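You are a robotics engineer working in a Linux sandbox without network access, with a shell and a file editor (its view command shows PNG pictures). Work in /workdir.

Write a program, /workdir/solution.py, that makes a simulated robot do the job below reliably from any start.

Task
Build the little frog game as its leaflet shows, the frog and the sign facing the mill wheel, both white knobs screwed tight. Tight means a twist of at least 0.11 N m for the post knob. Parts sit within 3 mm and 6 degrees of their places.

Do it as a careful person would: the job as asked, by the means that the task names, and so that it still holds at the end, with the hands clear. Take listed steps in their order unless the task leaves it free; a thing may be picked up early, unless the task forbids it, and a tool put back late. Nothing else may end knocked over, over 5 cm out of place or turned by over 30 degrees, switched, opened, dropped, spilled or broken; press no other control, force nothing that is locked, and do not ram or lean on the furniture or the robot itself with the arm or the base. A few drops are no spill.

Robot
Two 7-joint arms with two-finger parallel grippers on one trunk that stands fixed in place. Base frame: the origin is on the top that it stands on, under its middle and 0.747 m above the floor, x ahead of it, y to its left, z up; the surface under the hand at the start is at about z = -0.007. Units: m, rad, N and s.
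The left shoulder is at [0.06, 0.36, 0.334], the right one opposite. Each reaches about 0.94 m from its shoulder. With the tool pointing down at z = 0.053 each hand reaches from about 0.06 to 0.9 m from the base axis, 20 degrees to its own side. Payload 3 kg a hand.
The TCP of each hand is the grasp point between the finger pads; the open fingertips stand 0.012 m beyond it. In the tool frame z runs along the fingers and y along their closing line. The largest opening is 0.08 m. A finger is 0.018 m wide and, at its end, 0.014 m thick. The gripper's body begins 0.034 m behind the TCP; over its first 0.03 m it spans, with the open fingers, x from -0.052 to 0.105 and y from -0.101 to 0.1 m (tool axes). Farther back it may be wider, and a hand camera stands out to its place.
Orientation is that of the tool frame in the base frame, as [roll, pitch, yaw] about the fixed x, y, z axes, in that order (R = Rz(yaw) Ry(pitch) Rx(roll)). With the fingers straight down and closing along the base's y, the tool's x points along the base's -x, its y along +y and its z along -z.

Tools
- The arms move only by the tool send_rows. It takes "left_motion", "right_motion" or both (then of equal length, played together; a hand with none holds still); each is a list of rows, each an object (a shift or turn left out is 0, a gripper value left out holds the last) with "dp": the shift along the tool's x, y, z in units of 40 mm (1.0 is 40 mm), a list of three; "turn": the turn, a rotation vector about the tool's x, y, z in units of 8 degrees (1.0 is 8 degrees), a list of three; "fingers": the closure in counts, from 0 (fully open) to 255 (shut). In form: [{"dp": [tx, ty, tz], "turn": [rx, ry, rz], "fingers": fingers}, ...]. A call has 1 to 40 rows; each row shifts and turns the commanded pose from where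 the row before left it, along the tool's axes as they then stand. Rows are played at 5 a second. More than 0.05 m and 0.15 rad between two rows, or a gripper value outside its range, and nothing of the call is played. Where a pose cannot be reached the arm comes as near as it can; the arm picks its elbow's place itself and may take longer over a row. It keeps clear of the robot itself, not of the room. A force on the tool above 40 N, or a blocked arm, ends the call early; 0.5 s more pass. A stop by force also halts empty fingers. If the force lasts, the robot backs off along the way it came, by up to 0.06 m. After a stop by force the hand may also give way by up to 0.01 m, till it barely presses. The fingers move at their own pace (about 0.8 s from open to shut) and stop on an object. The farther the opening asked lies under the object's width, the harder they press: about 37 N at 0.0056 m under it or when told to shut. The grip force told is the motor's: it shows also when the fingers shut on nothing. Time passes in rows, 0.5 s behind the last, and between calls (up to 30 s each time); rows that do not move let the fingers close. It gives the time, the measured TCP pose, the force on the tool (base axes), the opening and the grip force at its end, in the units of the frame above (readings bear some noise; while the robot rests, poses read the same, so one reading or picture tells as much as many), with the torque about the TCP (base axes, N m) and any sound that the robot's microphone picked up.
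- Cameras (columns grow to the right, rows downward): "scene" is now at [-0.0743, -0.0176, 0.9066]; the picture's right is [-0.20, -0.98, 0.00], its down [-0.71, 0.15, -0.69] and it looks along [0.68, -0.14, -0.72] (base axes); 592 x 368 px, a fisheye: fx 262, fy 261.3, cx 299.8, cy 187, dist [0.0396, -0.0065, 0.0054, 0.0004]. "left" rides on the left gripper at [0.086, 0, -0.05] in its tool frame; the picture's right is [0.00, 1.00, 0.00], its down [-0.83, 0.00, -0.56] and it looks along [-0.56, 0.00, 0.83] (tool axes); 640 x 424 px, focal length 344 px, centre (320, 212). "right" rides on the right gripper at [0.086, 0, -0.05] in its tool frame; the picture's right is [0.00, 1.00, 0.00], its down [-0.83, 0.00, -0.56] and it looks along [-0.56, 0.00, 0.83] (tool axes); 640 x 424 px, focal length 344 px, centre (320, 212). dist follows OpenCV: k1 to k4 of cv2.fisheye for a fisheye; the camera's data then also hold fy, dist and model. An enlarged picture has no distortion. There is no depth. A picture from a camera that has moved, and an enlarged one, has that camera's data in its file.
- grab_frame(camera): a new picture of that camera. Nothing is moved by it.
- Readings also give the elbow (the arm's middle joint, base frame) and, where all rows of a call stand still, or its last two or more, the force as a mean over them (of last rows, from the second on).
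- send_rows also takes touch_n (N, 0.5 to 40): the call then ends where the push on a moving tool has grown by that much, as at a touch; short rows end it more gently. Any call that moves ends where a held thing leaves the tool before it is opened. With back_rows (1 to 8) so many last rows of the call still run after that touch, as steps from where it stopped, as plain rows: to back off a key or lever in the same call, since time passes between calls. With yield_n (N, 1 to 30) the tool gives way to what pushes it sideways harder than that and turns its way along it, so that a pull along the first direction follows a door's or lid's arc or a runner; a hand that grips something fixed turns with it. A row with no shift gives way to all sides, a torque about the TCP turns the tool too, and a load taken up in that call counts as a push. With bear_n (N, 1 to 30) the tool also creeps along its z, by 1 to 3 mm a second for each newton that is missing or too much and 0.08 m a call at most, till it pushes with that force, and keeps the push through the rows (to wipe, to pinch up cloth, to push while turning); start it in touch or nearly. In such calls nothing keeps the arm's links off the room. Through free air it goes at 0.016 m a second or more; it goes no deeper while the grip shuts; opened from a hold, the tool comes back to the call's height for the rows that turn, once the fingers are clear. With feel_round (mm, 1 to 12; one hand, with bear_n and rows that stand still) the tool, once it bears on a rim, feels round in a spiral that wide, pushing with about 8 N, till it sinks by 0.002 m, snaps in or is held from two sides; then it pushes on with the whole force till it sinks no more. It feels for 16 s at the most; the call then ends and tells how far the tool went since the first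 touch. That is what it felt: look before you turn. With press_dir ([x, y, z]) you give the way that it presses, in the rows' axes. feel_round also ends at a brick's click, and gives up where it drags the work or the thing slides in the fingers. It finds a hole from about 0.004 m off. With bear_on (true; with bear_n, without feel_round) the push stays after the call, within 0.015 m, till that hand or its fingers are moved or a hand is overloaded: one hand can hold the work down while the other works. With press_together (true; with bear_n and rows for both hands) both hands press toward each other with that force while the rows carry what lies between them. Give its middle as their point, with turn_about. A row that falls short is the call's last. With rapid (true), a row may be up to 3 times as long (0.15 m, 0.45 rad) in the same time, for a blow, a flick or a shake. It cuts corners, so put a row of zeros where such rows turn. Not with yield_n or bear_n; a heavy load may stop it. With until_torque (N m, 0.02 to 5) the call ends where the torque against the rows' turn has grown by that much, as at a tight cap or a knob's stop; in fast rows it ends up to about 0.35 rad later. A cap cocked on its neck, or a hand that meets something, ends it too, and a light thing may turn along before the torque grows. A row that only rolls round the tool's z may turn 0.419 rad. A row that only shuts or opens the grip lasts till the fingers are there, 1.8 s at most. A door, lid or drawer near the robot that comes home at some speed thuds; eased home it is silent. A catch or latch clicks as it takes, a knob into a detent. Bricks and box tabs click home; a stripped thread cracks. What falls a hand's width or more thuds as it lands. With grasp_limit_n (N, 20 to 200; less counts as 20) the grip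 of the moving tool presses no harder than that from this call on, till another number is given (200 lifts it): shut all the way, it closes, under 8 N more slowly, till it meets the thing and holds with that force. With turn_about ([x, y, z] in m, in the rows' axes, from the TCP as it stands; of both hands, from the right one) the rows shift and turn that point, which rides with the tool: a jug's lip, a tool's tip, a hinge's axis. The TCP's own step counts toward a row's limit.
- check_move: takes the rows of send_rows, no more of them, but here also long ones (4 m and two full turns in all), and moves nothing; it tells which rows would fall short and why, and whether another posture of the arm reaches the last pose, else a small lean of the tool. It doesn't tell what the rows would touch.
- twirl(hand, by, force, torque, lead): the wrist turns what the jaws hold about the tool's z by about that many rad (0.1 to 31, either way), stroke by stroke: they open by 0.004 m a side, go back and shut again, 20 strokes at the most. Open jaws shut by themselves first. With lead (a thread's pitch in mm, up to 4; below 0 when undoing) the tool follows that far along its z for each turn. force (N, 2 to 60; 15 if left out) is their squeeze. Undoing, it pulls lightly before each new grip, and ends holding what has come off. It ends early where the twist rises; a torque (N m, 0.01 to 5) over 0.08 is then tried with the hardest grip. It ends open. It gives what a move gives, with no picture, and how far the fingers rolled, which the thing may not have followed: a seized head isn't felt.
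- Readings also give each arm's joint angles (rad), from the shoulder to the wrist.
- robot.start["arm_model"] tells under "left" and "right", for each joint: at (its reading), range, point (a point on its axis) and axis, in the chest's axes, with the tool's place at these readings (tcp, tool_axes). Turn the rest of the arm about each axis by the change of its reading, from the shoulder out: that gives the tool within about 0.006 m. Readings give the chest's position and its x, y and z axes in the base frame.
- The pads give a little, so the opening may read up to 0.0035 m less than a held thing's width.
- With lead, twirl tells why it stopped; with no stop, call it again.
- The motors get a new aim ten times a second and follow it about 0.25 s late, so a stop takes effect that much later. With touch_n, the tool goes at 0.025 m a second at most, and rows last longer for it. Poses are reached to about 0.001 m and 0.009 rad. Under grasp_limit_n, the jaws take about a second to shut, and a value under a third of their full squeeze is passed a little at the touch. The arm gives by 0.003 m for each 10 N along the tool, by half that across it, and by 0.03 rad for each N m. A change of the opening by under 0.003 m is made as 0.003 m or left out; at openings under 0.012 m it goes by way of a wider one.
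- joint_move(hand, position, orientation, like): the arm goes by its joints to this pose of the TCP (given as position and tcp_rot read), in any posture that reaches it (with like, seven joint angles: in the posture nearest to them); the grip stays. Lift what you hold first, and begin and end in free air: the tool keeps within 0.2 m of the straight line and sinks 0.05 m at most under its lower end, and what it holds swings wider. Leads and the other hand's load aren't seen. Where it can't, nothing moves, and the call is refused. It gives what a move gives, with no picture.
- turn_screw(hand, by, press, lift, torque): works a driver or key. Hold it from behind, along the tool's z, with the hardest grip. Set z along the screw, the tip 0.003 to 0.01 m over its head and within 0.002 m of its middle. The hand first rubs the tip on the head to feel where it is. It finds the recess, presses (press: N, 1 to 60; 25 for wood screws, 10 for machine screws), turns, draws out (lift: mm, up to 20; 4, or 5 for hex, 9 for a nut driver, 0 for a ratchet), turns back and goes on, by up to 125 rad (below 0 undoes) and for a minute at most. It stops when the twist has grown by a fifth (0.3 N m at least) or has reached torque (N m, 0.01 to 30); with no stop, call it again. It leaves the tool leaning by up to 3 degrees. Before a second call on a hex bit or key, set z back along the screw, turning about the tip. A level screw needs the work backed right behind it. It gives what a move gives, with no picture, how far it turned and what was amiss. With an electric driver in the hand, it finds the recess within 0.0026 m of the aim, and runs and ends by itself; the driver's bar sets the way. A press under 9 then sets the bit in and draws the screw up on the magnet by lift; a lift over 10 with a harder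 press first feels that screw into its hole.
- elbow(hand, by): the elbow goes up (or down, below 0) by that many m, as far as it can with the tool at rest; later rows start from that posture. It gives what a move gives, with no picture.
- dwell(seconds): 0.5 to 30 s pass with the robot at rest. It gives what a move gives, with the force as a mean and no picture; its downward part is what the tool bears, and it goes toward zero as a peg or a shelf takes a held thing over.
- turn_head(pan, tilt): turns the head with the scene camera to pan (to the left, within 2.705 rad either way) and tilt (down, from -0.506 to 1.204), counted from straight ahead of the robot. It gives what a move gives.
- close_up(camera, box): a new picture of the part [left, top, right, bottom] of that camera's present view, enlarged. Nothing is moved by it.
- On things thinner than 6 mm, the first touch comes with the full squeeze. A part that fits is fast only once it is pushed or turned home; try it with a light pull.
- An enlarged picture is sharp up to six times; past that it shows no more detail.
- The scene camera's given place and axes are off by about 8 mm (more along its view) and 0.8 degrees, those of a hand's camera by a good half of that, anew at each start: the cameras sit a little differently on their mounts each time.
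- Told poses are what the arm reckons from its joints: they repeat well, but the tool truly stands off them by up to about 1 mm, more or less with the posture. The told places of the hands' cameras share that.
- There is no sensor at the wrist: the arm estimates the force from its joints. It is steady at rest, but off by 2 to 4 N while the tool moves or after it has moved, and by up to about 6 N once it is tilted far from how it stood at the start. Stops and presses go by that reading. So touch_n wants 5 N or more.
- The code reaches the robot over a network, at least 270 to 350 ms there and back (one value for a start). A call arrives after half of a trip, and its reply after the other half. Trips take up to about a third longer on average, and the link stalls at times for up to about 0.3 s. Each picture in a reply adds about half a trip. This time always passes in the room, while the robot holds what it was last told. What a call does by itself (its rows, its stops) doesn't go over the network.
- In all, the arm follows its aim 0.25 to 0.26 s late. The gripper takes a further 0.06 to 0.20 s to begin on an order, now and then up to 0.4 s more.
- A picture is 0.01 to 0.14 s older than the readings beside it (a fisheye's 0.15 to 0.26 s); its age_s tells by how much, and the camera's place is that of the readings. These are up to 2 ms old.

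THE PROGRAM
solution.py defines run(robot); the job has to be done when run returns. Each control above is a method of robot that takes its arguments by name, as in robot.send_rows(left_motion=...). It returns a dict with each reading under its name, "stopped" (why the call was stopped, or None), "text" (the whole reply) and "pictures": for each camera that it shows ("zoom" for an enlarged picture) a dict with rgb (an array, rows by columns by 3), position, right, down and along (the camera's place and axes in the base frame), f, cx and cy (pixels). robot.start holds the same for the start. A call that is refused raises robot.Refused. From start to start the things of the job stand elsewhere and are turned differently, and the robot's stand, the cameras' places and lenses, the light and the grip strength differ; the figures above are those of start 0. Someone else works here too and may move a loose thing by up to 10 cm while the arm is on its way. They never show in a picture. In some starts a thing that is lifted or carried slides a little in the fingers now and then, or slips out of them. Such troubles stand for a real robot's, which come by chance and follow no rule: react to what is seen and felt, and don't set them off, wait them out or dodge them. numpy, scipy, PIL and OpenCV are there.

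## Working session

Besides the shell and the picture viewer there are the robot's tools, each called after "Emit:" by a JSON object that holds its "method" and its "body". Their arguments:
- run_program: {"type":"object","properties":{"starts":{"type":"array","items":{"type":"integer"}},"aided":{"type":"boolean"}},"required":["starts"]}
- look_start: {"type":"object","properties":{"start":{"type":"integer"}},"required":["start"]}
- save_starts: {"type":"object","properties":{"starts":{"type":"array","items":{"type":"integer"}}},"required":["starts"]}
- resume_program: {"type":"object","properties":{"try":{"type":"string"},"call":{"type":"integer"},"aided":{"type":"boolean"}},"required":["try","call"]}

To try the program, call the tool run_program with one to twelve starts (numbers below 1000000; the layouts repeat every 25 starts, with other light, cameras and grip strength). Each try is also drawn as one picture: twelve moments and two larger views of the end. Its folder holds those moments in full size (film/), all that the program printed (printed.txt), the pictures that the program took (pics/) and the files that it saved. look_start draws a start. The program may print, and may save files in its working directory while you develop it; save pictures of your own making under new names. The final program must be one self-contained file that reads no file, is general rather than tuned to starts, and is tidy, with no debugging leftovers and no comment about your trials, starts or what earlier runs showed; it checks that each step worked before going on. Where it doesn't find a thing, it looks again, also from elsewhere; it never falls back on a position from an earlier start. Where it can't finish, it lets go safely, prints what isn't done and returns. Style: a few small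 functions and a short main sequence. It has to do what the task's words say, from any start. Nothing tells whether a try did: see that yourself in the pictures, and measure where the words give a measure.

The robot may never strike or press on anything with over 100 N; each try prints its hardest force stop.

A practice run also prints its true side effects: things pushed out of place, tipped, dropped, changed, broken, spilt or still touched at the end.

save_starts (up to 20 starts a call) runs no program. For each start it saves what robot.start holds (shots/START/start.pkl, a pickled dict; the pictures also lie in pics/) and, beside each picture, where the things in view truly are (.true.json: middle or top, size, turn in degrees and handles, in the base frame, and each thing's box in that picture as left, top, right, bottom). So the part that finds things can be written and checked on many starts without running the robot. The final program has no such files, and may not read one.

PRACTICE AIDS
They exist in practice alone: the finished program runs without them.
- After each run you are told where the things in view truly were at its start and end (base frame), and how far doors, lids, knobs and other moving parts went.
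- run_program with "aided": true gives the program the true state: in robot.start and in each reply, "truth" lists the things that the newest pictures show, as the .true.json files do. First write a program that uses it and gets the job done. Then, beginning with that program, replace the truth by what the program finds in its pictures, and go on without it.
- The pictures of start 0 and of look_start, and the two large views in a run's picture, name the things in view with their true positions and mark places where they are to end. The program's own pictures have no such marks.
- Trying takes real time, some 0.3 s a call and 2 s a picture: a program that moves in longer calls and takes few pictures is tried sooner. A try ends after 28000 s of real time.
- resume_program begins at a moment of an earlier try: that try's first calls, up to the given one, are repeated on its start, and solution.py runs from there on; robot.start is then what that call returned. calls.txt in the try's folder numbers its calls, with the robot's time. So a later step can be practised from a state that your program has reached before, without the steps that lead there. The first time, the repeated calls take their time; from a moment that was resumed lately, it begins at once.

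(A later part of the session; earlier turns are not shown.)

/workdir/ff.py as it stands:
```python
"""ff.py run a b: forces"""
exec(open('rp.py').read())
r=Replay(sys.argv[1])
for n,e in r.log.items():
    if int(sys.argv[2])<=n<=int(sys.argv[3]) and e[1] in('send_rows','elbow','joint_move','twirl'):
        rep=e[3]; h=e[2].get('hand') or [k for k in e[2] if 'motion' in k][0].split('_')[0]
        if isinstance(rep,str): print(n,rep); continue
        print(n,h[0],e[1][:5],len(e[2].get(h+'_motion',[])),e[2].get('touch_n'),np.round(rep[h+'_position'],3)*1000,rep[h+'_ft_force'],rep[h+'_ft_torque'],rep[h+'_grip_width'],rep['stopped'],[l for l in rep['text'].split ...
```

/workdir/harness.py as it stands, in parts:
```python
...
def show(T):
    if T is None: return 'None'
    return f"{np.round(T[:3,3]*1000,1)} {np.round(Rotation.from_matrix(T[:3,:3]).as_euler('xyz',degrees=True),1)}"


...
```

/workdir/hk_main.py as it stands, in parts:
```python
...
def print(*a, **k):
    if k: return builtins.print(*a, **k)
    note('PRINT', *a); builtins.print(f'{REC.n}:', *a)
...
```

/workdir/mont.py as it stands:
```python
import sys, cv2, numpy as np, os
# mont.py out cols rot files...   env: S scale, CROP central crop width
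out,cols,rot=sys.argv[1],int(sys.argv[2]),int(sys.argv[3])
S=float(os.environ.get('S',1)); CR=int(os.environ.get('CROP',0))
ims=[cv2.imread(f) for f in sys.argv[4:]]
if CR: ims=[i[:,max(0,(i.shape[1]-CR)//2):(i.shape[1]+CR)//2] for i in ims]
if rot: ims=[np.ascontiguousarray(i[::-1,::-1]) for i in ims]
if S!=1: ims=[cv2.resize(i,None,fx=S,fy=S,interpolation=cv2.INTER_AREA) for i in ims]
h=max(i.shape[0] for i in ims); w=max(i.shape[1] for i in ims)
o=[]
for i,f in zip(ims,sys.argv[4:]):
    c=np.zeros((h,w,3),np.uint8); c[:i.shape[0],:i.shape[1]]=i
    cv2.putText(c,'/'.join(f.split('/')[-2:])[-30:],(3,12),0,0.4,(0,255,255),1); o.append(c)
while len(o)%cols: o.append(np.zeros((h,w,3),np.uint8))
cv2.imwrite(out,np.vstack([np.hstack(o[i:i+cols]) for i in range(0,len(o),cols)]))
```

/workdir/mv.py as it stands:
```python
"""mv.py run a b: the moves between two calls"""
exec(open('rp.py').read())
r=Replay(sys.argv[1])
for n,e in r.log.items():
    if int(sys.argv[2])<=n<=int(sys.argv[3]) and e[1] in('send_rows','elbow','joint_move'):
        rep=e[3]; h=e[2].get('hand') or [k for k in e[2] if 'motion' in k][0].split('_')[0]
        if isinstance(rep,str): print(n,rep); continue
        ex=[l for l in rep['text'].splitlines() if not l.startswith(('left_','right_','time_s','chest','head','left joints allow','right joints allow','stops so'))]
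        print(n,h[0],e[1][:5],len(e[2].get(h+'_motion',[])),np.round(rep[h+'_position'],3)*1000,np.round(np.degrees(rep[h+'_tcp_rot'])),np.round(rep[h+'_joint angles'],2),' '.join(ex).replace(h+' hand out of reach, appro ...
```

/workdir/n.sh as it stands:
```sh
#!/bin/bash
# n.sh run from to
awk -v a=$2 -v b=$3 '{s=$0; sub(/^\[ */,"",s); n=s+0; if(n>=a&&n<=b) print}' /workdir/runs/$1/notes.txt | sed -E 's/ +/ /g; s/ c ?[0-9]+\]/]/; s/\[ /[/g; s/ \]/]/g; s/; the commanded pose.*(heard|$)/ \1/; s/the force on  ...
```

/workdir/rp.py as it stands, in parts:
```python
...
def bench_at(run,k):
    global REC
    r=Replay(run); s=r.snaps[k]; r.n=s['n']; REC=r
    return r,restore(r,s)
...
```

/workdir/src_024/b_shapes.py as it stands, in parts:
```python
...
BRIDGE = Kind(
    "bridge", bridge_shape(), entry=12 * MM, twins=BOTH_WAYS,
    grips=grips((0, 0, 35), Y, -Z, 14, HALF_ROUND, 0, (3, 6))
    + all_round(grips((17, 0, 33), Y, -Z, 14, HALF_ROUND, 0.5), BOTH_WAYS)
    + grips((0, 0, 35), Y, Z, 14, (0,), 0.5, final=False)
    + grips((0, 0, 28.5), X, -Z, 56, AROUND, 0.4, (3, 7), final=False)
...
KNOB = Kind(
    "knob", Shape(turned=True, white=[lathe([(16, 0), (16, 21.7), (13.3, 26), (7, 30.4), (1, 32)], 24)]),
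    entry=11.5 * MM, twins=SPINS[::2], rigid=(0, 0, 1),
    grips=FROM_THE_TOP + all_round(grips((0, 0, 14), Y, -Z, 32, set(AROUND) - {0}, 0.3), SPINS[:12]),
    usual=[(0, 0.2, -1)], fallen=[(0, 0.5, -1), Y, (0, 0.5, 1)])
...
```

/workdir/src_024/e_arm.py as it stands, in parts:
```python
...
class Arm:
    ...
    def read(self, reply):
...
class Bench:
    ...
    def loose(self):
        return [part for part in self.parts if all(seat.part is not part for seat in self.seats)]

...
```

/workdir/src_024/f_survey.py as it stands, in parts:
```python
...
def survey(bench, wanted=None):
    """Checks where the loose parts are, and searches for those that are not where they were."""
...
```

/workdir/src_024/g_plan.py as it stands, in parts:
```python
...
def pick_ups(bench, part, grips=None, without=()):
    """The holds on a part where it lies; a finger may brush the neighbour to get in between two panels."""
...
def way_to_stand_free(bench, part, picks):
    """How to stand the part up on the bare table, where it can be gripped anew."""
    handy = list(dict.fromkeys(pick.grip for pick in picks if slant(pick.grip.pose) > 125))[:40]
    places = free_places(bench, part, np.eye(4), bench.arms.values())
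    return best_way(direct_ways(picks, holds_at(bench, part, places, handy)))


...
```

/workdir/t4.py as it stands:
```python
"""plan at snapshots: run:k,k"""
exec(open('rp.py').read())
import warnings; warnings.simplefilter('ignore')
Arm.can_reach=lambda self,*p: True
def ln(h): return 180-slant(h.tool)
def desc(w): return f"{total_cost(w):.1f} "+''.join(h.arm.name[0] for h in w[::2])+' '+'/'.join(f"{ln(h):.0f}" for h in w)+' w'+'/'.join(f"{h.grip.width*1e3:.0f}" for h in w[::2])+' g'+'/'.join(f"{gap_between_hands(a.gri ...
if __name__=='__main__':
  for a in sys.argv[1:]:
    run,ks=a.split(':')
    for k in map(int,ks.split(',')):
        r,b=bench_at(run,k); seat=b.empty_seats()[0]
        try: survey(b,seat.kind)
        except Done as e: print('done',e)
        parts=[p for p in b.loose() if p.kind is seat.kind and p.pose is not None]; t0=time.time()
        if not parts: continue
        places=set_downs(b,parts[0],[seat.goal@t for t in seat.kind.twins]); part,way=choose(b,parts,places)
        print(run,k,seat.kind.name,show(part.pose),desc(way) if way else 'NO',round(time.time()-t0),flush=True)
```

Emit:
{"method": "run_program", "body": {"starts": [49,74,99,52,59,60,36,40,39,42,44,43]}}

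```text
start 49: the program ran to its end; ended at 1353 s after 594 calls; force stops 0; side effects: none; picture: runs/024_start49/film.png
truly, at the start (base frame, m): frog game case middle [0.347, 0.056, 0.084], turned -92.0 degrees; sign panel middle [0.441, 0.326, 0.062], turned -91.0 degrees; side panel middle [0.408, 0.32, 0.027], turned -92.0 degrees; side panel middle [0.381, 0.326, 0.027], turned -91.0 degrees; brass frog middle [0.456, -0.148, 0.032], turned -68.0 degrees; brass bridge middle [0.288, -0.157, 0.028], turned 67.0 degrees; brass bridge middle [0.272, -0.299, 0.028], turned 117.0 degrees; mill wheel middle [0.344, -0.239, 0.03], turned -88.0 degrees; brass sun middle [0.416, -0.291, 0.04], turned -88.0 degrees; post knob middle [0.341, -0.161, 0.023], turned -88.0 degrees; post knob middle [0.354, -0.294, 0.023], turned -91.0 degrees; pump piston leaflet middle [0.651, -0.225, 0.131], turned -92.0 degrees; figure board middle [0.349, -0.238, 0.017], turned -88.0 degrees; frog game leaflet middle [0.638, 0.349, 0.131], turned -102.0 degrees
truly, at the end (base frame, m): frog game case middle [0.346, 0.055, 0.084], turned -92.0 degrees; sign panel middle [0.454, 0.051, 0.113], turned -93.0 degrees; side panel middle [0.342, -0.062, 0.078], turned 177.0 degrees; side panel middle [0.35, 0.173, 0.078], turned -2.0 degrees; brass frog middle [0.379, 0.054, 0.085], turned -93.0 degrees; brass bridge middle [0.288, -0.012, 0.079], turned 88.0 degrees; brass bridge middle [0.294, 0.127, 0.079], turned 88.0 degrees; mill wheel middle [0.291, 0.057, 0.081], turned -92.0 degrees; brass sun middle [0.454, 0.052, 0.189], turned -93.0 degrees; post knob middle [0.449, -0.067, 0.175], turned -85.0 degrees; post knob middle [0.459, 0.168, 0.175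], turned -38.0 degrees
594: The frog game is built.

start 74: the program ran to its end; ended at 1406 s after 623 calls; force stops 0; side effects: none; picture: runs/024_start74/film.png
truly, at the start (base frame, m): frog game case middle [0.347, 0.056, 0.079], turned -92.0 degrees; sign panel middle [0.441, 0.326, 0.058], turned -91.0 degrees; side panel middle [0.408, 0.32, 0.023], turned -92.0 degrees; side panel middle [0.381, 0.326, 0.023], turned -91.0 degrees; brass frog middle [0.456, -0.148, 0.027], turned -68.0 degrees; brass bridge middle [0.288, -0.157, 0.023], turned 67.0 degrees; brass bridge middle [0.272, -0.299, 0.023], turned 117.0 degrees; mill wheel middle [0.344, -0.239, 0.025], turned -88.0 degrees; brass sun middle [0.416, -0.291, 0.036], turned -88.0 degrees; post knob middle [0.341, -0.161, 0.019], turned -88.0 degrees; post knob middle [0.354, -0.294, 0.019], turned -91.0 degrees; frog game leaflet middle [0.638, 0.349, 0.126], turned -102.0 degrees; pump piston leaflet middle [0.651, -0.225, 0.126], turned -92.0 degrees; figure board middle [0.349, -0.238, 0.013], turned -88.0 degrees; panel rack middle [0.381, 0.326, 0.005], turned -91.0 degrees
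truly, at the end (base frame, m): frog game case middle [0.347, 0.056, 0.079], turned -92.0 degrees; sign panel middle [0.455, 0.053, 0.109], turned -92.0 degrees; side panel middle [0.344, -0.061, 0.074], turned 178.0 degrees; side panel middle [0.351, 0.174, 0.074], turned 178.0 degrees; brass frog middle [0.379, 0.055, 0.08], turned -92.0 degrees; brass bridge middle [0.289, -0.012, 0.074], turned 88.0 degrees; brass bridge middle [0.294, 0.128, 0.074], turned 88.0 degrees; mill wheel middle [0.292, 0.058, 0.076], turned -92.0 degrees; brass sun middle [0.455, 0.053, 0.185], turned -92.0 degrees; post knob middle [0.45, -0.066, 0.17], turned -21.0 degrees; post knob middle [0.459, 0.17, 0.17], turned -119.0 degrees
449: Trouble: the knob is not where it was seen.
623: The frog game is built.

start 99: the program ran to its end; ended at 1416 s after 627 calls; force stops 0; side effects: none; picture: runs/024_start99/film.png
truly, at the start (base frame, m): frog game case middle [0.347, 0.056, 0.079], turned -92.0 degrees; sign panel middle [0.441, 0.326, 0.058], turned -91.0 degrees; side panel middle [0.408, 0.32, 0.023], turned -92.0 degrees; side panel middle [0.381, 0.326, 0.023], turned -91.0 degrees; brass frog middle [0.456, -0.148, 0.027], turned -68.0 degrees; brass bridge middle [0.288, -0.157, 0.023], turned 67.0 degrees; brass bridge middle [0.272, -0.299, 0.023], turned 117.0 degrees; mill wheel middle [0.344, -0.239, 0.025], turned -88.0 degrees; brass sun middle [0.416, -0.291, 0.036], turned -88.0 degrees; post knob middle [0.341, -0.161, 0.019], turned -88.0 degrees; post knob middle [0.354, -0.294, 0.019], turned -91.0 degrees; pump piston leaflet middle [0.651, -0.225, 0.126], turned -92.0 degrees; figure board middle [0.349, -0.238, 0.013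], turned -88.0 degrees; frog game leaflet middle [0.638, 0.349, 0.126], turned -102.0 degrees; panel rack middle [0.381, 0.326, 0.005], turned -91.0 degrees
truly, at the end (base frame, m): frog game case middle [0.347, 0.056, 0.079], turned -92.0 degrees; sign panel middle [0.456, 0.053, 0.109], turned -92.0 degrees; side panel middle [0.344, -0.062, 0.074], turned 178.0 degrees; side panel middle [0.352, 0.174, 0.074], turned 178.0 degrees; brass frog middle [0.38, 0.055, 0.08], turned -93.0 degrees; brass bridge middle [0.29, -0.012, 0.074], turned 88.0 degrees; brass bridge middle [0.295, 0.128, 0.074], turned 88.0 degrees; mill wheel middle [0.293, 0.058, 0.076], turned -92.0 degrees; brass sun middle [0.456, 0.053, 0.185], turned -92.0 degrees; post knob middle [0.451, -0.066, 0.17], turned -82.0 degrees; post knob middle [0.459, 0.17, 0.17], turned -100.0 degrees
312: Trouble: the side panel slipped from the fingers.
627: The frog game is built.

start 52: the program ran to its end; ended at 1778 s after 817 calls; force stops 1, the hardest at 40 N; side effects: none; picture: runs/024_start52/film.png
truly, at the start (base frame, m): frog game case middle [0.316, 0.041, 0.08], turned -90.0 degrees; sign panel middle [0.394, 0.314, 0.059], turned -90.0 degrees; side panel middle [0.274, 0.313, 0.024], turned -90.0 degrees; side panel middle [0.367, 0.291, 0.024], turned 88.0 degrees; brass frog middle [0.381, -0.174, 0.03], turned -88.0 degrees; brass bridge middle [0.25, -0.218, 0.024], turned 142.0 degrees; brass bridge middle [0.26, -0.324, 0.02], turned 95.0 degrees; mill wheel middle [0.32, -0.231, 0.026], turned -88.0 degrees; brass sun middle [0.392, -0.284, 0.037], turned -88.0 degrees; post knob middle [0.318, -0.153, 0.02], turned -88.0 degrees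; post knob middle [0.213, -0.277, 0.015], turned -92.0 degrees; pump piston leaflet middle [0.595, -0.243, 0.127], turned -93.0 degrees; figure board middle [0.325, -0.231, 0.014], turned -88.0 degrees; frog game leaflet middle [0.595, 0.277, 0.127], turned -94.0 degrees; panel rack middle [0.334, 0.314, 0.006], turned -90.0 degrees
truly, at the end (base frame, m): frog game case middle [0.316, 0.041, 0.08], turned -90.0 degrees; sign panel middle [0.424, 0.04, 0.11], turned -90.0 degrees; side panel middle [0.316, -0.076, 0.075], turned 180.0 degrees; side panel middle [0.317, 0.159, 0.075], turned 180.0 degrees; brass frog middle [0.349, 0.041, 0.081], turned -91.0 degrees; brass bridge middle [0.261, -0.028, 0.075], turned 89.0 degrees; brass bridge middle [0.262, 0.112, 0.075], turned 89.0 degrees; mill wheel middle [0.261, 0.041, 0.077], turned -91.0 degrees; brass sun middle [0.424, 0.04, 0.186], turned 90.0 degrees; post knob middle [0.423, -0.078, 0.171], turned -136.0 degrees; post knob middle [0.425, 0.158, 0.171], turned -41.0 degrees
199: Trouble: the fingers missed the bridge.
239: Trouble: the fingers missed the bridge.
277: Trouble: the fingers missed the bridge.
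321: Trouble: the fingers met something on their way to the bridge.
817: The frog game is built.

start 59: the program ran to its end; ended at 1431 s after 619 calls; force stops 0; side effects: none; picture: runs/024_start59/film.png
truly, at the start (base frame, m): frog game case middle [0.342, 0.062, 0.083], turned -84.0 degrees; sign panel middle [0.412, 0.334, 0.062], turned -83.0 degrees; side panel middle [0.293, 0.321, 0.027], turned -83.0 degrees; side panel middle [0.353, 0.327, 0.027], turned -83.0 degrees; brass frog middle [0.463, -0.156, 0.033], turned 22.0 degrees; brass bridge middle [0.304, -0.148, 0.027], turned 177.0 degrees; brass bridge middle [0.296, -0.282, 0.027], turned -94.0 degrees; mill wheel middle [0.363, -0.232, 0.029], turned -94.0 degrees; brass sun middle [0.43, -0.291, 0.04], turned -94.0 degrees; post knob middle [0.369, -0.154, 0.023], turned -94.0 degrees; post knob middle [0.477, -0.29, 0.019], turned -74.0 degrees; frog game leaflet middle [0.579, 0.423, 0.13], turned -84.0 degrees; panel rack middle [0.353, 0.327, 0.009], turned -83.0 degrees; pump piston leaflet middle [0.683, -0.173, 0.13], turned -84.0 degrees; figure board middle [0.369, -0.232, 0.017], turned -94.0 degrees
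truly, at the end (base frame, m): frog game case middle [0.343, 0.062, 0.083], turned -83.0 degrees; sign panel middle [0.45, 0.074, 0.113], turned -83.0 degrees; side panel middle [0.357, -0.055, 0.078], turned -174.0 degrees; side panel middle [0.331, 0.179, 0.078], turned -173.0 degrees; brass frog middle [0.376, 0.066, 0.084], turned -84.0 degrees; brass bridge middle [0.297, -0.014, 0.078], turned -84.0 degrees; brass bridge middle [0.281, 0.125, 0.078], turned -83.0 degrees; mill wheel middle [0.288, 0.055, 0.08], turned -83.0 degrees; brass sun middle [0.45, 0.074, 0.189], turned -83.0 degrees; post knob middle [0.464, -0.043, 0.174], turned -92.0 degrees; post knob middle [0.437, 0.192, 0.174], turned 18.0 degrees; frog game leaflet middle [0.579, 0.423, 0.13], turned -84.0 degrees
619: The frog game is built.

start 60: the program ran to its end; ended at 1364 s after 591 calls; force stops 0; side effects: none; picture: runs/024_start60/film.png
truly, at the start (base frame, m): frog game case middle [0.341, -0.012, 0.077], turned -92.0 degrees; sign panel middle [0.418, 0.256, 0.056], turned -92.0 degrees; side panel middle [0.298, 0.259, 0.021], turned -92.0 degrees; side panel middle [0.358, 0.257, 0.021], turned -92.0 degrees; brass frog middle [0.453, -0.234, 0.027], turned -31.0 degrees; brass bridge middle [0.278, -0.205, 0.021], turned -169.0 degrees; brass bridge middle [0.242, -0.354, 0.017], turned 150.0 degrees; mill wheel middle [0.339, -0.299, 0.023], turned -98.0 degrees; brass sun middle [0.401, -0.364, 0.034], turned -98.0 degrees; post knob middle [0.339, -0.233, 0.017], turned -79.0 degrees; post knob middle [0.328, -0.377, 0.017], turned -98.0 degrees; pump piston leaflet middle [0.647, -0.291, 0.124], turned -92.0 degrees; figure board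 middle [0.345, -0.3, 0.011], turned -98.0 degrees; frog game leaflet middle [0.606, 0.281, 0.124], turned -92.0 degrees
truly, at the end (base frame, m): frog game case middle [0.34, -0.012, 0.077], turned -92.0 degrees; sign panel middle [0.449, -0.016, 0.107], turned -92.0 degrees; side panel middle [0.338, -0.13, 0.072], turned 178.0 degrees; side panel middle [0.344, 0.106, 0.072], turned 178.0 degrees; brass frog middle [0.373, -0.013, 0.078], turned -92.0 degrees; brass bridge middle [0.283, -0.081, 0.072], turned -92.0 degrees; brass bridge middle [0.287, 0.059, 0.072], turned -92.0 degrees; mill wheel middle [0.285, -0.01, 0.074], turned -92.0 degrees; brass sun middle [0.449, -0.015, 0.183], turned -92.0 degrees; post knob middle [0.445, -0.133, 0.168], turned 3.0 degrees; post knob middle [0.452, 0.103, 0.168], turned 58.0 degrees
591: The frog game is built.

start 36: the program ran to its end; ended at 1426 s after 593 calls; force stops 0; side effects: none; picture: runs/024_start36/film.png
truly, at the start (base frame, m): frog game case middle [0.321, 0.131, 0.076], turned -173.0 degrees; sign panel middle [0.367, 0.423, 0.054], turned -74.0 degrees; side panel middle [0.252, 0.391, 0.019], turned -74.0 degrees; side panel middle [0.31, 0.407, 0.019], turned -74.0 degrees; brass frog middle [0.465, -0.075, 0.024], turned -139.0 degrees; brass bridge middle [0.268, -0.076, 0.02], turned 104.0 degrees; brass bridge middle [0.29, -0.237, 0.011], turned -16.0 degrees; mill wheel middle [0.354, -0.12, 0.022], turned -83.0 degrees; brass sun middle [0.43, -0.166, 0.032], turned -83.0 degrees; post knob middle [0.318, -0.037, 0.015], turned -173.0 degrees; post knob middle [0.399, -0.231, 0.012], turned 157.0 degrees; pump piston leaflet middle [0.662,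 -0.094, 0.123], turned -83.0 degrees; frog game leaflet middle [0.545, 0.417, 0.123], turned -86.0 degrees; figure board middle [0.359, -0.119, 0.009], turned -83.0 degrees
truly, at the end (base frame, m): frog game case middle [0.32, 0.128, 0.076], turned -174.0 degrees; sign panel middle [0.334, 0.021, 0.105], turned -174.0 degrees; side panel middle [0.203, 0.116, 0.07], turned 96.0 degrees; side panel middle [0.438, 0.142, 0.07], turned 96.0 degrees; brass frog middle [0.324, 0.096, 0.077], turned -174.0 degrees; brass bridge middle [0.244, 0.175, 0.071], turned -173.0 degrees; brass bridge middle [0.383, 0.191, 0.071], turned -174.0 degrees; mill wheel middle [0.314, 0.183, 0.073], turned 6.0 degrees; brass sun middle [0.334, 0.021, 0.181], turned 6.0 degrees; post knob middle [0.45, 0.034, 0.167], turned -107.0 degrees; post knob middle [0.215, 0.008, 0.167], turned -163.0 degrees; frog game leaflet middle [0.545, 0.417, 0.123], turned -86.0 degrees
593: The frog game is built.

start 40: the program ran to its end; ended at 1426 s after 625 calls; force stops 0; side effects: none; picture: runs/024_start40/film.png
truly, at the start (base frame, m): frog game case middle [0.305, 0.05, 0.085], turned 178.0 degrees; sign panel middle [0.436, 0.32, 0.063], turned -86.0 degrees; side panel middle [0.316, 0.312, 0.028], turned -86.0 degrees; side panel middle [0.376, 0.316, 0.028], turned -86.0 degrees; brass frog middle [0.423, -0.166, 0.035], turned -107.0 degrees; brass bridge middle [0.268, -0.156, 0.029], turned -89.0 degrees; brass bridge middle [0.252, -0.266, 0.029], turned 108.0 degrees; mill wheel middle [0.334, -0.209, 0.03], turned -89.0 degrees; brass sun middle [0.405, -0.263, 0.041], turned -89.0 degrees; post knob middle [0.31, -0.112, 0.024], turned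 132.0 degrees; post knob middle [0.457, -0.256, 0.019], turned 35.0 degrees; frog game leaflet middle [0.609, 0.328, 0.132], turned -84.0 degrees; pump piston leaflet middle [0.651, -0.224, 0.132], turned -90.0 degrees; figure board middle [0.339, -0.209, 0.018], turned -89.0 degrees; panel rack middle [0.376, 0.316, 0.011], turned -86.0 degrees
truly, at the end (base frame, m): frog game case middle [0.305, 0.05, 0.085], turned 178.0 degrees; sign panel middle [0.301, -0.058, 0.114], turned 178.0 degrees; side panel middle [0.188, 0.055, 0.079], turned -92.0 degrees; side panel middle [0.423, 0.047, 0.079], turned -92.0 degrees; brass frog middle [0.304, 0.017, 0.086], turned 178.0 degrees; brass bridge middle [0.238, 0.107, 0.08], turned -2.0 degrees; brass bridge middle [0.377, 0.102, 0.08], turned 178.0 degrees; mill wheel middle [0.307, 0.104, 0.081], turned -2.0 degrees; brass sun middle [0.301, -0.058, 0.19], turned -2.0 degrees; post knob middle [0.183, -0.054, 0.175], turned -153.0 degrees; post knob middle [0.419, -0.062, 0.175], turned 51.0 degrees
625: The frog game is built.

start 39: the program ran to its end; ended at 1421 s after 657 calls; force stops 0; side effects: none; picture: runs/024_start39/film.png
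truly, at the start (base frame, m): frog game case middle [0.361, -0.026, 0.077], turned -80.0 degrees; sign panel middle [0.406, 0.256, 0.055], turned -83.0 degrees; side panel middle [0.287, 0.242, 0.02], turned -83.0 degrees; side panel middle [0.346, 0.249, 0.02], turned -83.0 degrees; brass frog middle [0.485, -0.265, 0.027], turned -94.0 degrees; brass bridge middle [0.345, -0.274, 0.021], turned 110.0 degrees; brass bridge middle [0.349, -0.366, 0.021], turned -94.0 degrees; mill wheel middle [0.418, -0.315, 0.022], turned -94.0 degrees; brass sun middle [0.484, -0.375, 0.033], turned -94.0 degrees; post knob middle [0.423, -0.238, 0.016], turned -94.0 degrees; post knob middle [0.39, -0.392, 0.016], turned 113.0 degrees; frog game leaflet middle [0.59, 0.24, 0.124], turned -88.0 degrees; pump piston leaflet middle [0.713, -0.25, 0.124], turned -83.0 degrees; figure board middle [0.423, -0.316, 0.01], turned -94.0 degrees; panel rack middle [0.346, 0.249, 0.003], turned -83.0 degrees
truly, at the end (base frame, m): frog game case middle [0.36, -0.026, 0.077], turned -81.0 degrees; sign panel middle [0.467, -0.007, 0.106], turned -81.0 degrees; side panel middle [0.38, -0.142, 0.071], turned -171.0 degrees; side panel middle [0.342, 0.09, 0.071], turned -171.0 degrees; brass frog middle [0.392, -0.02, 0.078], turned -81.0 degrees; brass bridge middle [0.317, -0.104, 0.072], turned 99.0 degrees; brass bridge middle [0.295, 0.034, 0.072], turned -81.0 degrees; mill wheel middle [0.305, -0.035, 0.073], turned -81.0 degrees; brass sun middle [0.467, -0.006, 0.182], turned -81.0 degrees; post knob middle [0.486, -0.125, 0.167], turned -49.0 degrees; post knob middle [0.448, 0.108, 0.167], turned 178.0 degrees
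470: Trouble: the knob is not where it was seen.
657: The frog game is built.

start 42: the program ran to its end; ended at 1410 s after 616 calls; force stops 0; side effects: none; picture: runs/024_start42/film.png
truly, at the start (base frame, m): frog game case middle [0.36, 0.076, 0.077], turned -98.0 degrees; sign panel middle [0.489, 0.329, 0.056], turned -101.0 degrees; side panel middle [0.371, 0.352, 0.021], turned -101.0 degrees; side panel middle [0.43, 0.341, 0.021], turned -101.0 degrees; brass frog middle [0.455, -0.117, 0.027], turned 97.0 degrees; brass bridge middle [0.292, -0.125, 0.021], turned -97.0 degrees; brass bridge middle [0.242, -0.204, 0.017], turned 168.0 degrees; mill wheel middle [0.349, -0.188, 0.023], turned -97.0 degrees; brass sun middle [0.412, -0.251, 0.034], turned -97.0 degrees; post knob middle [0.36, -0.11, 0.017], turned -97.0 degrees; post knob middle [0.29, -0.296, 0.014], turned -14.0 degrees; pump piston leaflet middle [0.645, -0.227, 0.125], turned -97.0 degrees; frog game leaflet middle [0.676, 0.364, 0.125], turned -92.0 degrees; panel rack middle [0.43, 0.341, 0.003], turned -101.0 degrees; figure board middle [0.354, -0.188, 0.011], turned -97.0 degrees
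truly, at the end (base frame, m): frog game case middle [0.36, 0.075, 0.077], turned -98.0 degrees; sign panel middle [0.467, 0.059, 0.107], turned -98.0 degrees; side panel middle [0.343, -0.042, 0.072], turned 172.0 degrees; side panel middle [0.376, 0.192, 0.072], turned -8.0 degrees; brass frog middle [0.392, 0.07, 0.078], turned -99.0 degrees; brass bridge middle [0.296, 0.013, 0.072], turned -98.0 degrees; brass bridge middle [0.315, 0.152, 0.072], turned -98.0 degrees; mill wheel middle [0.306, 0.082, 0.074], turned -98.0 degrees; brass sun middle [0.468, 0.06, 0.183], turned -98.0 degrees; post knob middle [0.45, -0.057, 0.168], turned -89.0 degrees; post knob middle [0.483, 0.176, 0.168], turned -10.0 degrees
616: The frog game is built.

start 44: the program ran to its end; ended at 1449 s after 611 calls; force stops 0; side effects: none; picture: runs/024_start44/film.png
truly, at the start (base frame, m): frog game case middle [0.345, -0.098, 0.084], turned -97.0 degrees; sign panel middle [0.433, 0.162, 0.063], turned -96.0 degrees; side panel middle [0.313, 0.174, 0.028], turned -96.0 degrees; side panel middle [0.373, 0.168, 0.028], turned -96.0 degrees; brass frog middle [0.412, -0.284, 0.034], turned 164.0 degrees; brass bridge middle [0.285, -0.249, 0.028], turned -6.0 degrees; mill wheel middle [0.335, -0.359, 0.03], turned -98.0 degrees; brass sun middle [0.396, -0.424, 0.041], turned -98.0 degrees; post knob middle [0.347, -0.282, 0.024], turned -98.0 degrees; post knob middle [0.353, -0.425, 0.024], turned 0.0 degrees; frog game leaflet middle [0.647, 0.143, 0.132], turned -97.0 degrees; figure board middle [0.34, -0.36, 0.018], turned -98.0 degrees; pump piston leaflet middle [0.619, -0.401, 0.132], turned -96.0 degrees; panel rack middle [0.373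, 0.168, 0.01], turned -96.0 degrees
truly, at the end (base frame, m): frog game case middle [0.344, -0.098, 0.084], turned -97.0 degrees; sign panel middle [0.451, -0.11, 0.114], turned -97.0 degrees; side panel middle [0.331, -0.216, 0.079], turned 173.0 degrees; side panel middle [0.358, 0.019, 0.079], turned 173.0 degrees; brass frog middle [0.377, -0.102, 0.085], turned -97.0 degrees; brass bridge middle [0.299, -0.022, 0.079], turned -97.0 degrees; brass bridge middle [0.282, -0.161, 0.079], turned 83.0 degrees; mill wheel middle [0.29, -0.091, 0.081], turned -97.0 degrees; brass sun middle [0.451, -0.111, 0.19], turned -97.0 degrees; post knob middle [0.466, 0.006, 0.175], turned -104.0 degrees; post knob middle [0.438, -0.228, 0.175], turned 73.0 degrees
611: The frog game is built.

start 43: the program ran to its end; ended at 1474 s after 667 calls; force stops 0; side effects: none; picture: runs/024_start43/film.png
truly, at the start (base frame, m): frog game case middle [0.334, 0.056, 0.08], turned -87.0 degrees; sign panel middle [0.439, 0.334, 0.059], turned -86.0 degrees; side panel middle [0.319, 0.326, 0.024], turned -86.0 degrees; side panel middle [0.379, 0.33, 0.024], turned -86.0 degrees; brass frog middle [0.502, -0.167, 0.027], turned 4.0 degrees; brass bridge middle [0.312, -0.206, 0.024], turned 103.0 degrees; brass bridge middle [0.295, -0.316, 0.015], turned -25.0 degrees; mill wheel middle [0.383, -0.205, 0.026], turned -88.0 degrees; brass sun middle [0.455, -0.258, 0.037], turned -88.0 degrees; post knob middle [0.381, -0.127, 0.02], turned -88.0 degrees; post knob middle [0.37, -0.288, 0.02], turned 127.0 degrees; frog game leaflet middle [0.672, 0.244, 0.127], turned -91.0 degrees; figure board middle [0.389, -0.204, 0.014], turned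 -88.0 degrees; pump piston leaflet middle [0.693, -0.206, 0.127], turned -88.0 degrees
truly, at the end (base frame, m): frog game case middle [0.333, 0.057, 0.08], turned -88.0 degrees; sign panel middle [0.441, 0.061, 0.11], turned -88.0 degrees; side panel middle [0.339, -0.061, 0.075], turned -178.0 degrees; side panel middle [0.327, 0.175, 0.075], turned 2.0 degrees; brass frog middle [0.366, 0.058, 0.081], turned -88.0 degrees; brass bridge middle [0.282, -0.016, 0.075], turned 92.0 degrees; brass bridge middle [0.275, 0.124, 0.075], turned 92.0 degrees; mill wheel middle [0.279, 0.054, 0.077], turned -88.0 degrees; brass sun middle [0.441, 0.061, 0.186], turned -88.0 degrees; post knob middle [0.436, 0.179, 0.171], turned -6.0 degrees; post knob middle [0.446, -0.057, 0.171], turned 152.0 degrees
545: Trouble: the knob is not where it was seen.
667: The frog game is built.
```

```bash
cd /workdir; grep " at bridge\| at figure" runs/024_start52/notes.txt | cut -c1-100; ./n.sh 024_start52 125 375 | grep -v "sits\|meas\|lower\|watch\|GOAL" | cut -c1-150 | head -70; grep "passed its" runs/024_start52/notes.txt | cut -c1-120
```

```text
[  36   60s c  51]   at bridge [ 249.8 -217.4    4.8] [  0.    0.1 142. ]
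[  36   60s c  51]   at bridge [ 261.  -319.7    0. ] [ -2.1 -11.6  95.3]
[  36   60s c  51]   at figure board [ 324.9 -230.    -5.1] [  0.   -0.  -88.1]
[131 268s] SNAP 2 bridge
[139 268s] TAKE bridge left cost 1.2 grip [0. 0. 38.] [180. 0. 0.] lean 0 open 30
[145 288s] look [249.6 -216.9 4.1] [0. -0. 141.8] ch [0.4 -0.4 -0.7] [-0. -0.1 -0.2] 0.91
[147 291s] look [249.7 -216.6 3.8] [0. -0. 141.9] ch [0.2 -0.3 -0.3] [0. -0. 0.] 0.89
[150 296s] board 0.75
[152 300s] board 0.69
[152 300s] held 0.0137
[179 340s] SNAP 3 bridge
[187 340s] TAKE bridge left cost 5.9 grip [-9. -16.7 34.5] [-46.5 46.5 49.] lean 20 open 66
[193 363s] look [252.3 -323.8 9.6] [-100.5 -3. 100.8] ch [0.8 0.7 -0.4] [0.9 0.2 0.] 0.85
[195 366s] look [252. -323.6 9.6] [-100.6 -2.8 101.2] ch [0.2 -0.1 0.2] [-0.1 -0.4 0.2] 0.88
[199 374s] PRINT Trouble: the fingers missed the bridge.
[211 384s] SNAP 4 bridge
[220 384s] search knob 1 [0.21 -0.28] [214.7 -265.3 -4.1] [2.7 0.9 -153.4] 0.89
[222 384s] search knob 1 [0.32 -0.15] [328.5 -147.2 5.2] [1.5 -0.6 -101.7] 0.86
[224 384s] search sun 1 [0.39 -0.28] [398.4 -280.3 5.1] [11.1 0.4 89.4] 0.86
[226 384s] search bridge 2 [0.23 -0.33] [255.8 -309.9 11.1] [-99.7 -4. 89.5] 0.67
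[226 384s] search bridge 8 [0.23 -0.33] [255.9 -310. 11.4] [-100.7 -4.5 88.4] 0.71
[226 384s] search bridge 46 [0.23 -0.33] [255.9 -310. 11.3] [-100.6 -4.4 88.5] 0.72
[227 384s] TAKE bridge left cost 5.0 grip [-14.8 -11.4 22.8] [-68.5 22.7 31.8] lean 20 open 68
[233 436s] look [256.5 -308.9 8.9] [-98.8 -4.2 88.4] ch [1. 1.5 -0.3] [2. -0.1 0.3] 0.95
[235 438s] look [256.4 -309.2 8.8] [-98.7 -4. 88.5] ch [-0.4 0.1 0.] [0. -0.1 0.2] 0.87
[239 447s] PRINT Trouble: the fingers missed the bridge.
[251 456s] SNAP 5 bridge
[260 456s] search knob 1 [0.33 -0.15] [356.5 -137.9 5.4] [-0.2 -0.3 -75.9] 0.88
[262 456s] search sun 1 [0.4 -0.28] [434.9 -268.1 5.] [-10.6 -0.1 -89.8] 0.89
[264 456s] search bridge 2 [0.24 -0.31] [256.7 -306.2 9.4] [-98.2 -2.9 28.4] 0.79
[265 456s] TAKE bridge left cost 5.1 grip [-9.2 -16.2 35.5] [49.7 -48.9 -133.4] lean 20 open 65
[271 494s] look [256.6 -305.4 8.1] [-98.3 -2.6 29.6] ch [0.3 -0. 0.7] [-0. -1.2 0.2] 0.82
[273 497s] look [256.5 -305.4 8.] [-98.1 -2.5 29.6] ch [-0.1 0.1 0.] [0.2 0. 0.1] 0.85
[277 505s] PRINT Trouble: the fingers missed the bridge.
[290 516s] SNAP 6 bridge
[299 516s] search knob 1 [0.36 -0.14] [361.9 -141. 5.5] [-3.1 -1.1 51.8] 0.82
[301 516s] search sun 1 [0.44 -0.27] [446.4 -267.1 4.9] [-10.4 -0.4 -87.4] 0.91
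[303 516s] search bridge 2 [0.25 -0.29] [224.7 -315.8 4.6] [-92.5 0.7 -76.4] 0.65
[303 516s] search bridge 8 [0.25 -0.29] [224.7 -315.8 4.7] [-92.5 0.3 -76.8] 0.65
[303 516s] search bridge 46 [0.25 -0.29] [224.7 -315.8 4.9] [-92.8 1.2 -76.2] 0.65
[308 552s] search bridge 46 [0.25 -0.29] [223.4 -314.6 4.] [-97.5 -0.3 -78.4] 0.82
[311 552s] TAKE bridge left cost 4.5 grip [0. -11. 36.3] [90. 0. 180.] lean 7 open 16
[317 578s] look [224.6 -314.5 1.8] [-89.2 0.3 -76.5] ch [0.1 5.2 1.9] [8.2 -2. 0.4] 0.81
[319 580s] look [224.6 -314.6 1.9] [-89.4 0.3 -76.5] ch [0. -0.1 -0.] [-0.2 0. -0.] 0.87
[321 585s] PRINT Trouble: the fingers met something on their way to the bridge.
[323 594s] UNTANGLE left [-2.79 0.67 2.31 2.19 -0.26 1.53 -1.89] [381.8 600. 438.6] [179.8 13. 89.5]
[338 611s] SNAP 7 bridge
[350 611s] TAKE bridge left cost 4.5 grip [-14.1 -12.5 31.3] [101.8 27.8 -157.2] lean 20 open 27
[355 643s] look [224.5 -314.5 2.] [-89.7 0.2 -76.5] ch [-0.1 -0.1 -0.1] [-0.3 0. -0.1] 0.85
[357 646s] look [224.2 -314.6 2.1] [-89.8 0.3 -76.4] ch [0. -0.1 -0.3] [-0.1 -0.1 0.1] 0.87
[360 654s] held 0.0085
[360 654s] LAY
[363 667s] stop: row 16 (left hand): TOUCH 
[368 676s] SNAP 8 bridge
[ 559 1019s c 242]    stop: send_rows stopped in row 20 (left hand): the force on the tool passed its limit at 40 N (the
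```

```bash
cd /workdir && S=0.7 python mont.py v/a.png 1 0 runs/024_start52/d0147_l.jpg runs/024_start52/d0195_l.jpg runs/024_start52/d0235_l.jpg; python ff.py 024_start52 195 200 | cut -c1-120;  python ff.py 024_start52 235 240 | cut -c1-120; python ff.py 024_start52 273 278 | cut -c1-120; python ff.py 024_start52 319 322 | cut -c1-200; ./n.sh 024_start52 179 188 | cut -c1-150;  ./n.sh 024_start52 530 570 | cut -c1-150; python mv.py 024_start52 553 563 | cut -c1-170
```

```text
196 l send_ 12 8 [ 218. -340.   19.] [-2.6, -0.6, 1.2] [0.07, -0.2, 0.27] 0.066 None []
197 l send_ 1 None [ 217. -340.   19.] [-2.3, -0.5, 1.6] [0.04, -0.41, 0.08] 0.0 None []
198 l send_ 1 None [ 218. -340.   19.] [-3.7, -0.2, 1.3] [-0.03, -0.39, 0.22] 0.014 None []
199 l send_ 5 None [ 234. -326.   76.] [-4.2, 0.4, -1.4] [-0.17, -0.16, 0.11] 0.014 None []
200 l send_ 34 None [379. 600. 439.] [-1.5, -0.9, -0.6] [-0.25, -0.15, 0.07] 0.014 None []
236 l send_ 13 8 [ 232. -323.   16.] [-2.1, 2.4, 1.6] [-0.41, -0.21, 0.07] 0.0686 None []
237 l send_ 1 None [ 232. -324.   16.] [-2.0, -1.1, -1.7] [-0.09, 0.09, -0.06] 0.0 None []
238 l send_ 1 None [ 232. -324.   16.] [-2.1, -1.2, -1.8] [-0.08, 0.08, -0.05] 0.014 None []
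239 l send_ 5 None [ 245. -306.   72.] [-1.7, -1.9, -0.5] [0.01, 0.02, 0.01] 0.014 None []
240 l send_ 34 None [378. 601. 440.] [-2.9, -2.0, -0.3] [0.11, -0.3, -0.05] 0.014 None []
274 l send_ 12 8 [ 229. -278.   18.] [-0.5, 0.9, 0.2] [-0.23, -0.01, 0.14] 0.0657 None []
275 l send_ 1 None [ 230. -278.   18.] [0.8, 2.3, 1.4] [-0.44, 0.14, 0.18] 0.0 None []
276 l send_ 1 None [ 230. -278.   18.] [0.4, 2.3, 0.8] [-0.44, 0.14, 0.18] 0.014 None []
277 l send_ 4 None [ 248. -288.   74.] [-1.9, 1.8, -1.9] [-0.25, -0.28, 0.16] 0.014 None []
278 l send_ 33 None [378. 601. 439.] [-2.4, -2.0, 1.4] [-0.03, -0.38, 0.11] 0.014 None []
320 l send_ 13 8 [ 260. -306.   63.] [-1.2, -0.8, 0.2] [0.13, -0.16, 0.05] 0.016 None []
321 l send_ 5 None [ 260. -307.  123.] [-1.9, -1.5, -1.7] [-0.02, -0.08, -0.02] 0.016 None []
322 l send_ 33 None [381. 600. 438.] [0.8, -0.7, -1.6] [-0.26, 0.1, -0.02] 0.016 None []
[179 340s] SNAP 3 bridge
[187 340s] TAKE bridge left cost 5.9 grip [-9. -16.7 34.5] [-46.5 46.5 49.] lean 20 open 66
[535 979s] look [367.2 293.1 5.4] [-0. 0. -92.8] ch [-2.4 0.4 1.4] [-0.9 0.9 -0.] 0.98
[537 981s] look [367.4 295.5 5.8] [-0. 0. -92.7] ch [-2.4 0.1 0.3] [-0. -0. 0.] 0.96
[540 989s] held 0.0094
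[540 989s] GOAL [317. 159.3 55.] [-0. -0. -0.3]
[545 1003s] watch right [317.7 -47.4 304.5] [-179.9 28. -90.1]
[549 1004s] meas [-5.1 0.4 59.8] [0.2 -0.6 0.] ch [4.7 0.6 -2.1] [0.1 -0.4 -0.2] 0.98 5 
[553 1007s] meas [0.4 -0.4 45.1] [0.3 -0. -0.] ch [-0.3 -0.3 0.3] [0.1 0. -0.] 0.98 5 
[554 1010s] lower 44.0 True at [0.3 -0.1 44.1] [0.3 -0. -0.] F [-0.8, -0.3, 0.9]
[555 1012s] lower 37.5 True at [-0.1 -0.1 38.2] [0.3 -0. -0.] F [-0.5, 1.3, 0.9]
[558 1012s] meas [0. -0.3 38.1] [0.3 0. 0.] ch [0.2 -0.2 -0.] [0. 0.1 0.] 0.98 5 
[559 1019s] stop: row 20 (left hand): the force on the tool passed its limit at 40 N (the readings are from after the stop) 
[559 1019s] lower -2.0 False at [-0.7 -0.2 0.4] [0.3 0. 0.] F [-3.5, 1.5, 1.3]
[564 1022s] sits side panel [-0.7 -0.3 0.1] [-0.2 -0. -0.] 0.98 1 
[568 1036s] SNAP 12 sign
554 l send_ 1 [314. 159. 134.] [180. -15. 180.] [-0.14 -0.2   0.8   2.8   0.45  0.75  0.27] 
555 l send_ 4 [313. 159. 128.] [180. -15. 180.] [-0.14 -0.18  0.81  2.8   0.44  0.73  0.28] 
559 l send_ 20 [313. 159.  90.] [180. -15. 180.] [-0.18  0.01  0.82  2.81  0.29  0.56  0.37] stopped in row 20 (left hand): the force on the tool passed its limit at 40 N
560 l send_ 1 [313. 159.  90.] [180. -15. 180.] [-0.18  0.01  0.82  2.81  0.29  0.56  0.37] 
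561 l send_ 5 [328. 158. 148.] [180. -15. 180.] [-0.14 -0.22  0.77  2.76  0.42  0.81  0.27] 
```

View /workdir/v/a.png

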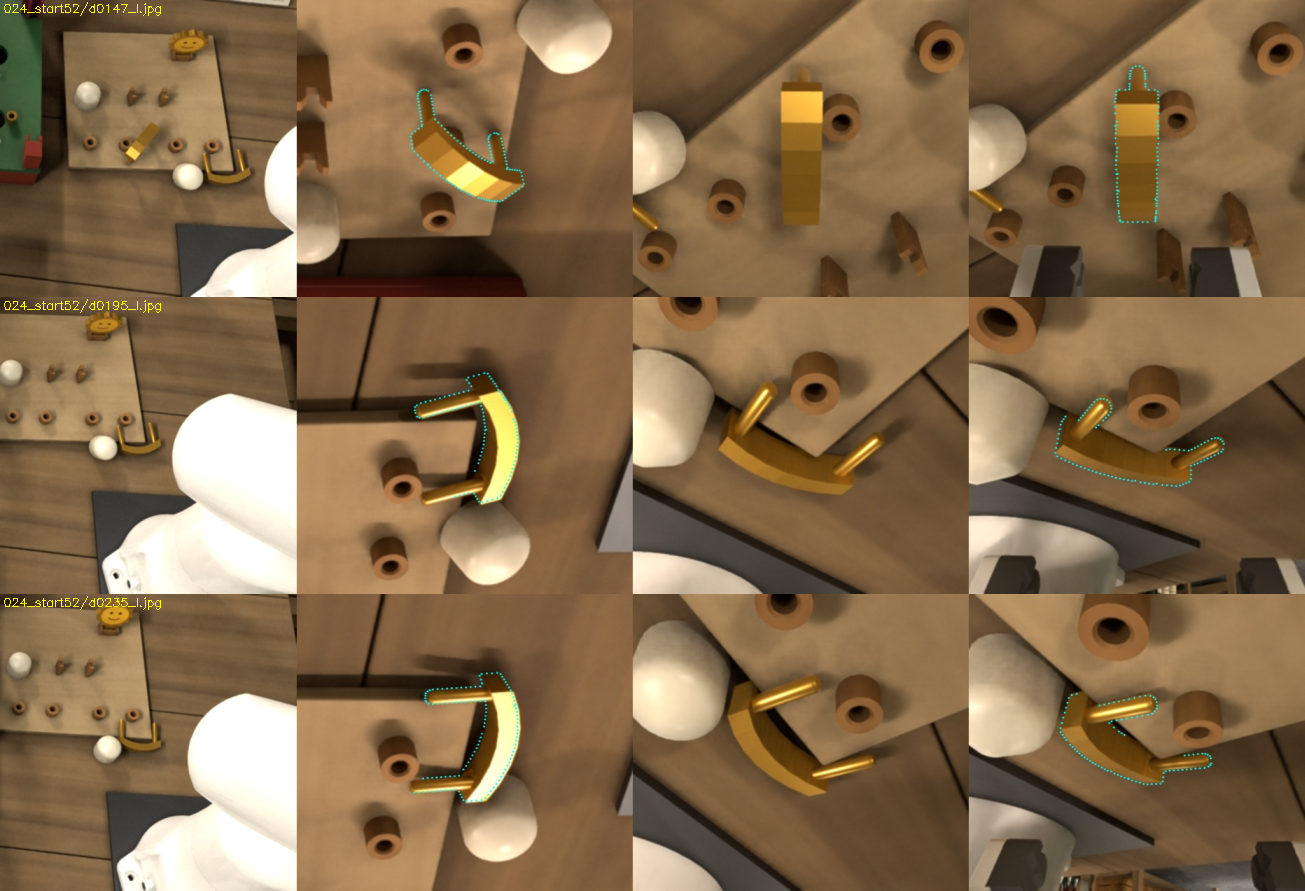

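```bash
cd /workdir && cat > t.py <<'EOF'
exec(open('t4.py').read().split("if __name__")[0])
for a in sys.argv[1:]:
    run,k=a.split(':'); r,b=bench_at(run,int(k)); survey(b,BRIDGE)
    part=[p for p in b.loose() if p.kind is BRIDGE][0]
    print(a,show(part.pose),len(pick_ups(b,part)))
    for kn in [p for p in b.loose() if p.kind is KNOB]:
        P=pick_ups(b,part,without=[kn]); w=way_to_stand_free(b,kn,pick_ups(b,kn))
        print('  ',show(kn.pose),[desc([p]) for p in P[:3]], w and desc(w))
EOF
OMP_NUM_THREADS=1 python t.py 024_start52:3 024_start52:4 023_start52:3 | cut -c1-220; ./n.sh 023_start52 170 240 | grep -v "sits\|meas\|lower\|watch\|GOAL" | cut -c1-150 | head -24
```

```text
024_start52:3 [ 251.9 -324.8   10.2] [-101.4   -3.   101.1] 0
   [ 219.7 -277.7    1. ] [-22.1   1.1  90.1] ['3.1 l 19 w56 g s1.2', '3.8 l 19 w56 g s2.0', '4.2 l 19 w56 g s1.3'] None
   [ 318.1 -153.5    5.1] [   2.7    0.2 -127.6] [] 2.2 r 3/0 w32 g s0.2/0.1
024_start52:4 [ 255.9 -310.    10.2] [-100.7   -4.5   88.4] 0
   [ 214.7 -265.3   -4.2] [   2.7    0.9 -153.4] ['4.1 l 20 w56 g s1.0', '4.6 l 20 w56 g s1.5', '5.0 l 35 w56 g s1.5'] None
   [ 328.5 -147.2    5.2] [   1.5   -0.6 -101.7] [] 2.1 r 2/0 w32 g s0.2/0.1
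023_start52:3 [ 213.1 -326.8   36.1] [179.1  -5.7 -76.3] 12
   [ 219.9 -277.7    1.5] [-21.1  -8.3  67. ] ['3.2 l 31 w6 g s0.2', '3.3 l 31 w6 g s0.2', '3.5 l 31 w6 g s0.6'] 13.3 l 12/30 w32 g s2.5/3.2
   [ 318.2 -153.5    5.3] [   2.4   -0.9 -101.6] ['3.5 l 31 w6 g s0.6', '3.6 l 31 w6 g s0.6', '4.3 l 31 w6 g s1.3'] 2.2 r 3/0 w32 g s0.2/0.1
[176 331s] SNAP 3 bridge
[189 331s] TAKE bridge left cost 4.4 grip [23. -4. 5.1] [-0. 30. 90.] lean 31 open 22
[194 351s] look [212.1 -325.9 36.1] [-179.9 -6.1 -76.8] ch [-1.1 0.8 -0.] [0.9 0.3 0.6] 0.93
[196 354s] look [212.3 -326.3 36.1] [-179. -5.7 -76.4] ch [0.4 -0.1 -0.] [1. -0.4 -0.5] 0.9
[198 359s] PRINT Trouble: the fingers met something on their way to the bridge.
[211 370s] SNAP 4 bridge
[222 370s] TAKE bridge right cost 4.7 grip [23. -5.7 6.3] [-0. 45. 90.] lean 44 open 22
[226 392s] look [213.2 -326.9 36.] [179.6 -5.6 -76.4] ch [0.7 -0.8 0.2] [-1.3 -0. 0.] 0.93
[228 394s] look [212.8 -326.9 36.] [179.8 -5.9 -76.5] ch [-0.1 0.3 -0.] [0.2 0.2 0.2] 0.93
[231 402s] held 0.0047
[232 408s] TAKE bridge left cost 2.7 grip [-1.6 0. 40.8] [180. -15. 0.] lean 67 open 26
[237 416s] look [396.5 1.8 279.2] [-69.7 18.4 -8.5] ch [0.5 1.3 1.6] [0.3 -0.1 -0.4] 0.91
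[239 418s] look [396.7 1.5 279.1] [-69.8 18.3 -8.6] ch [0.3 -0.1 -0.3] [-0.1 0. -0.2] 0.95
```

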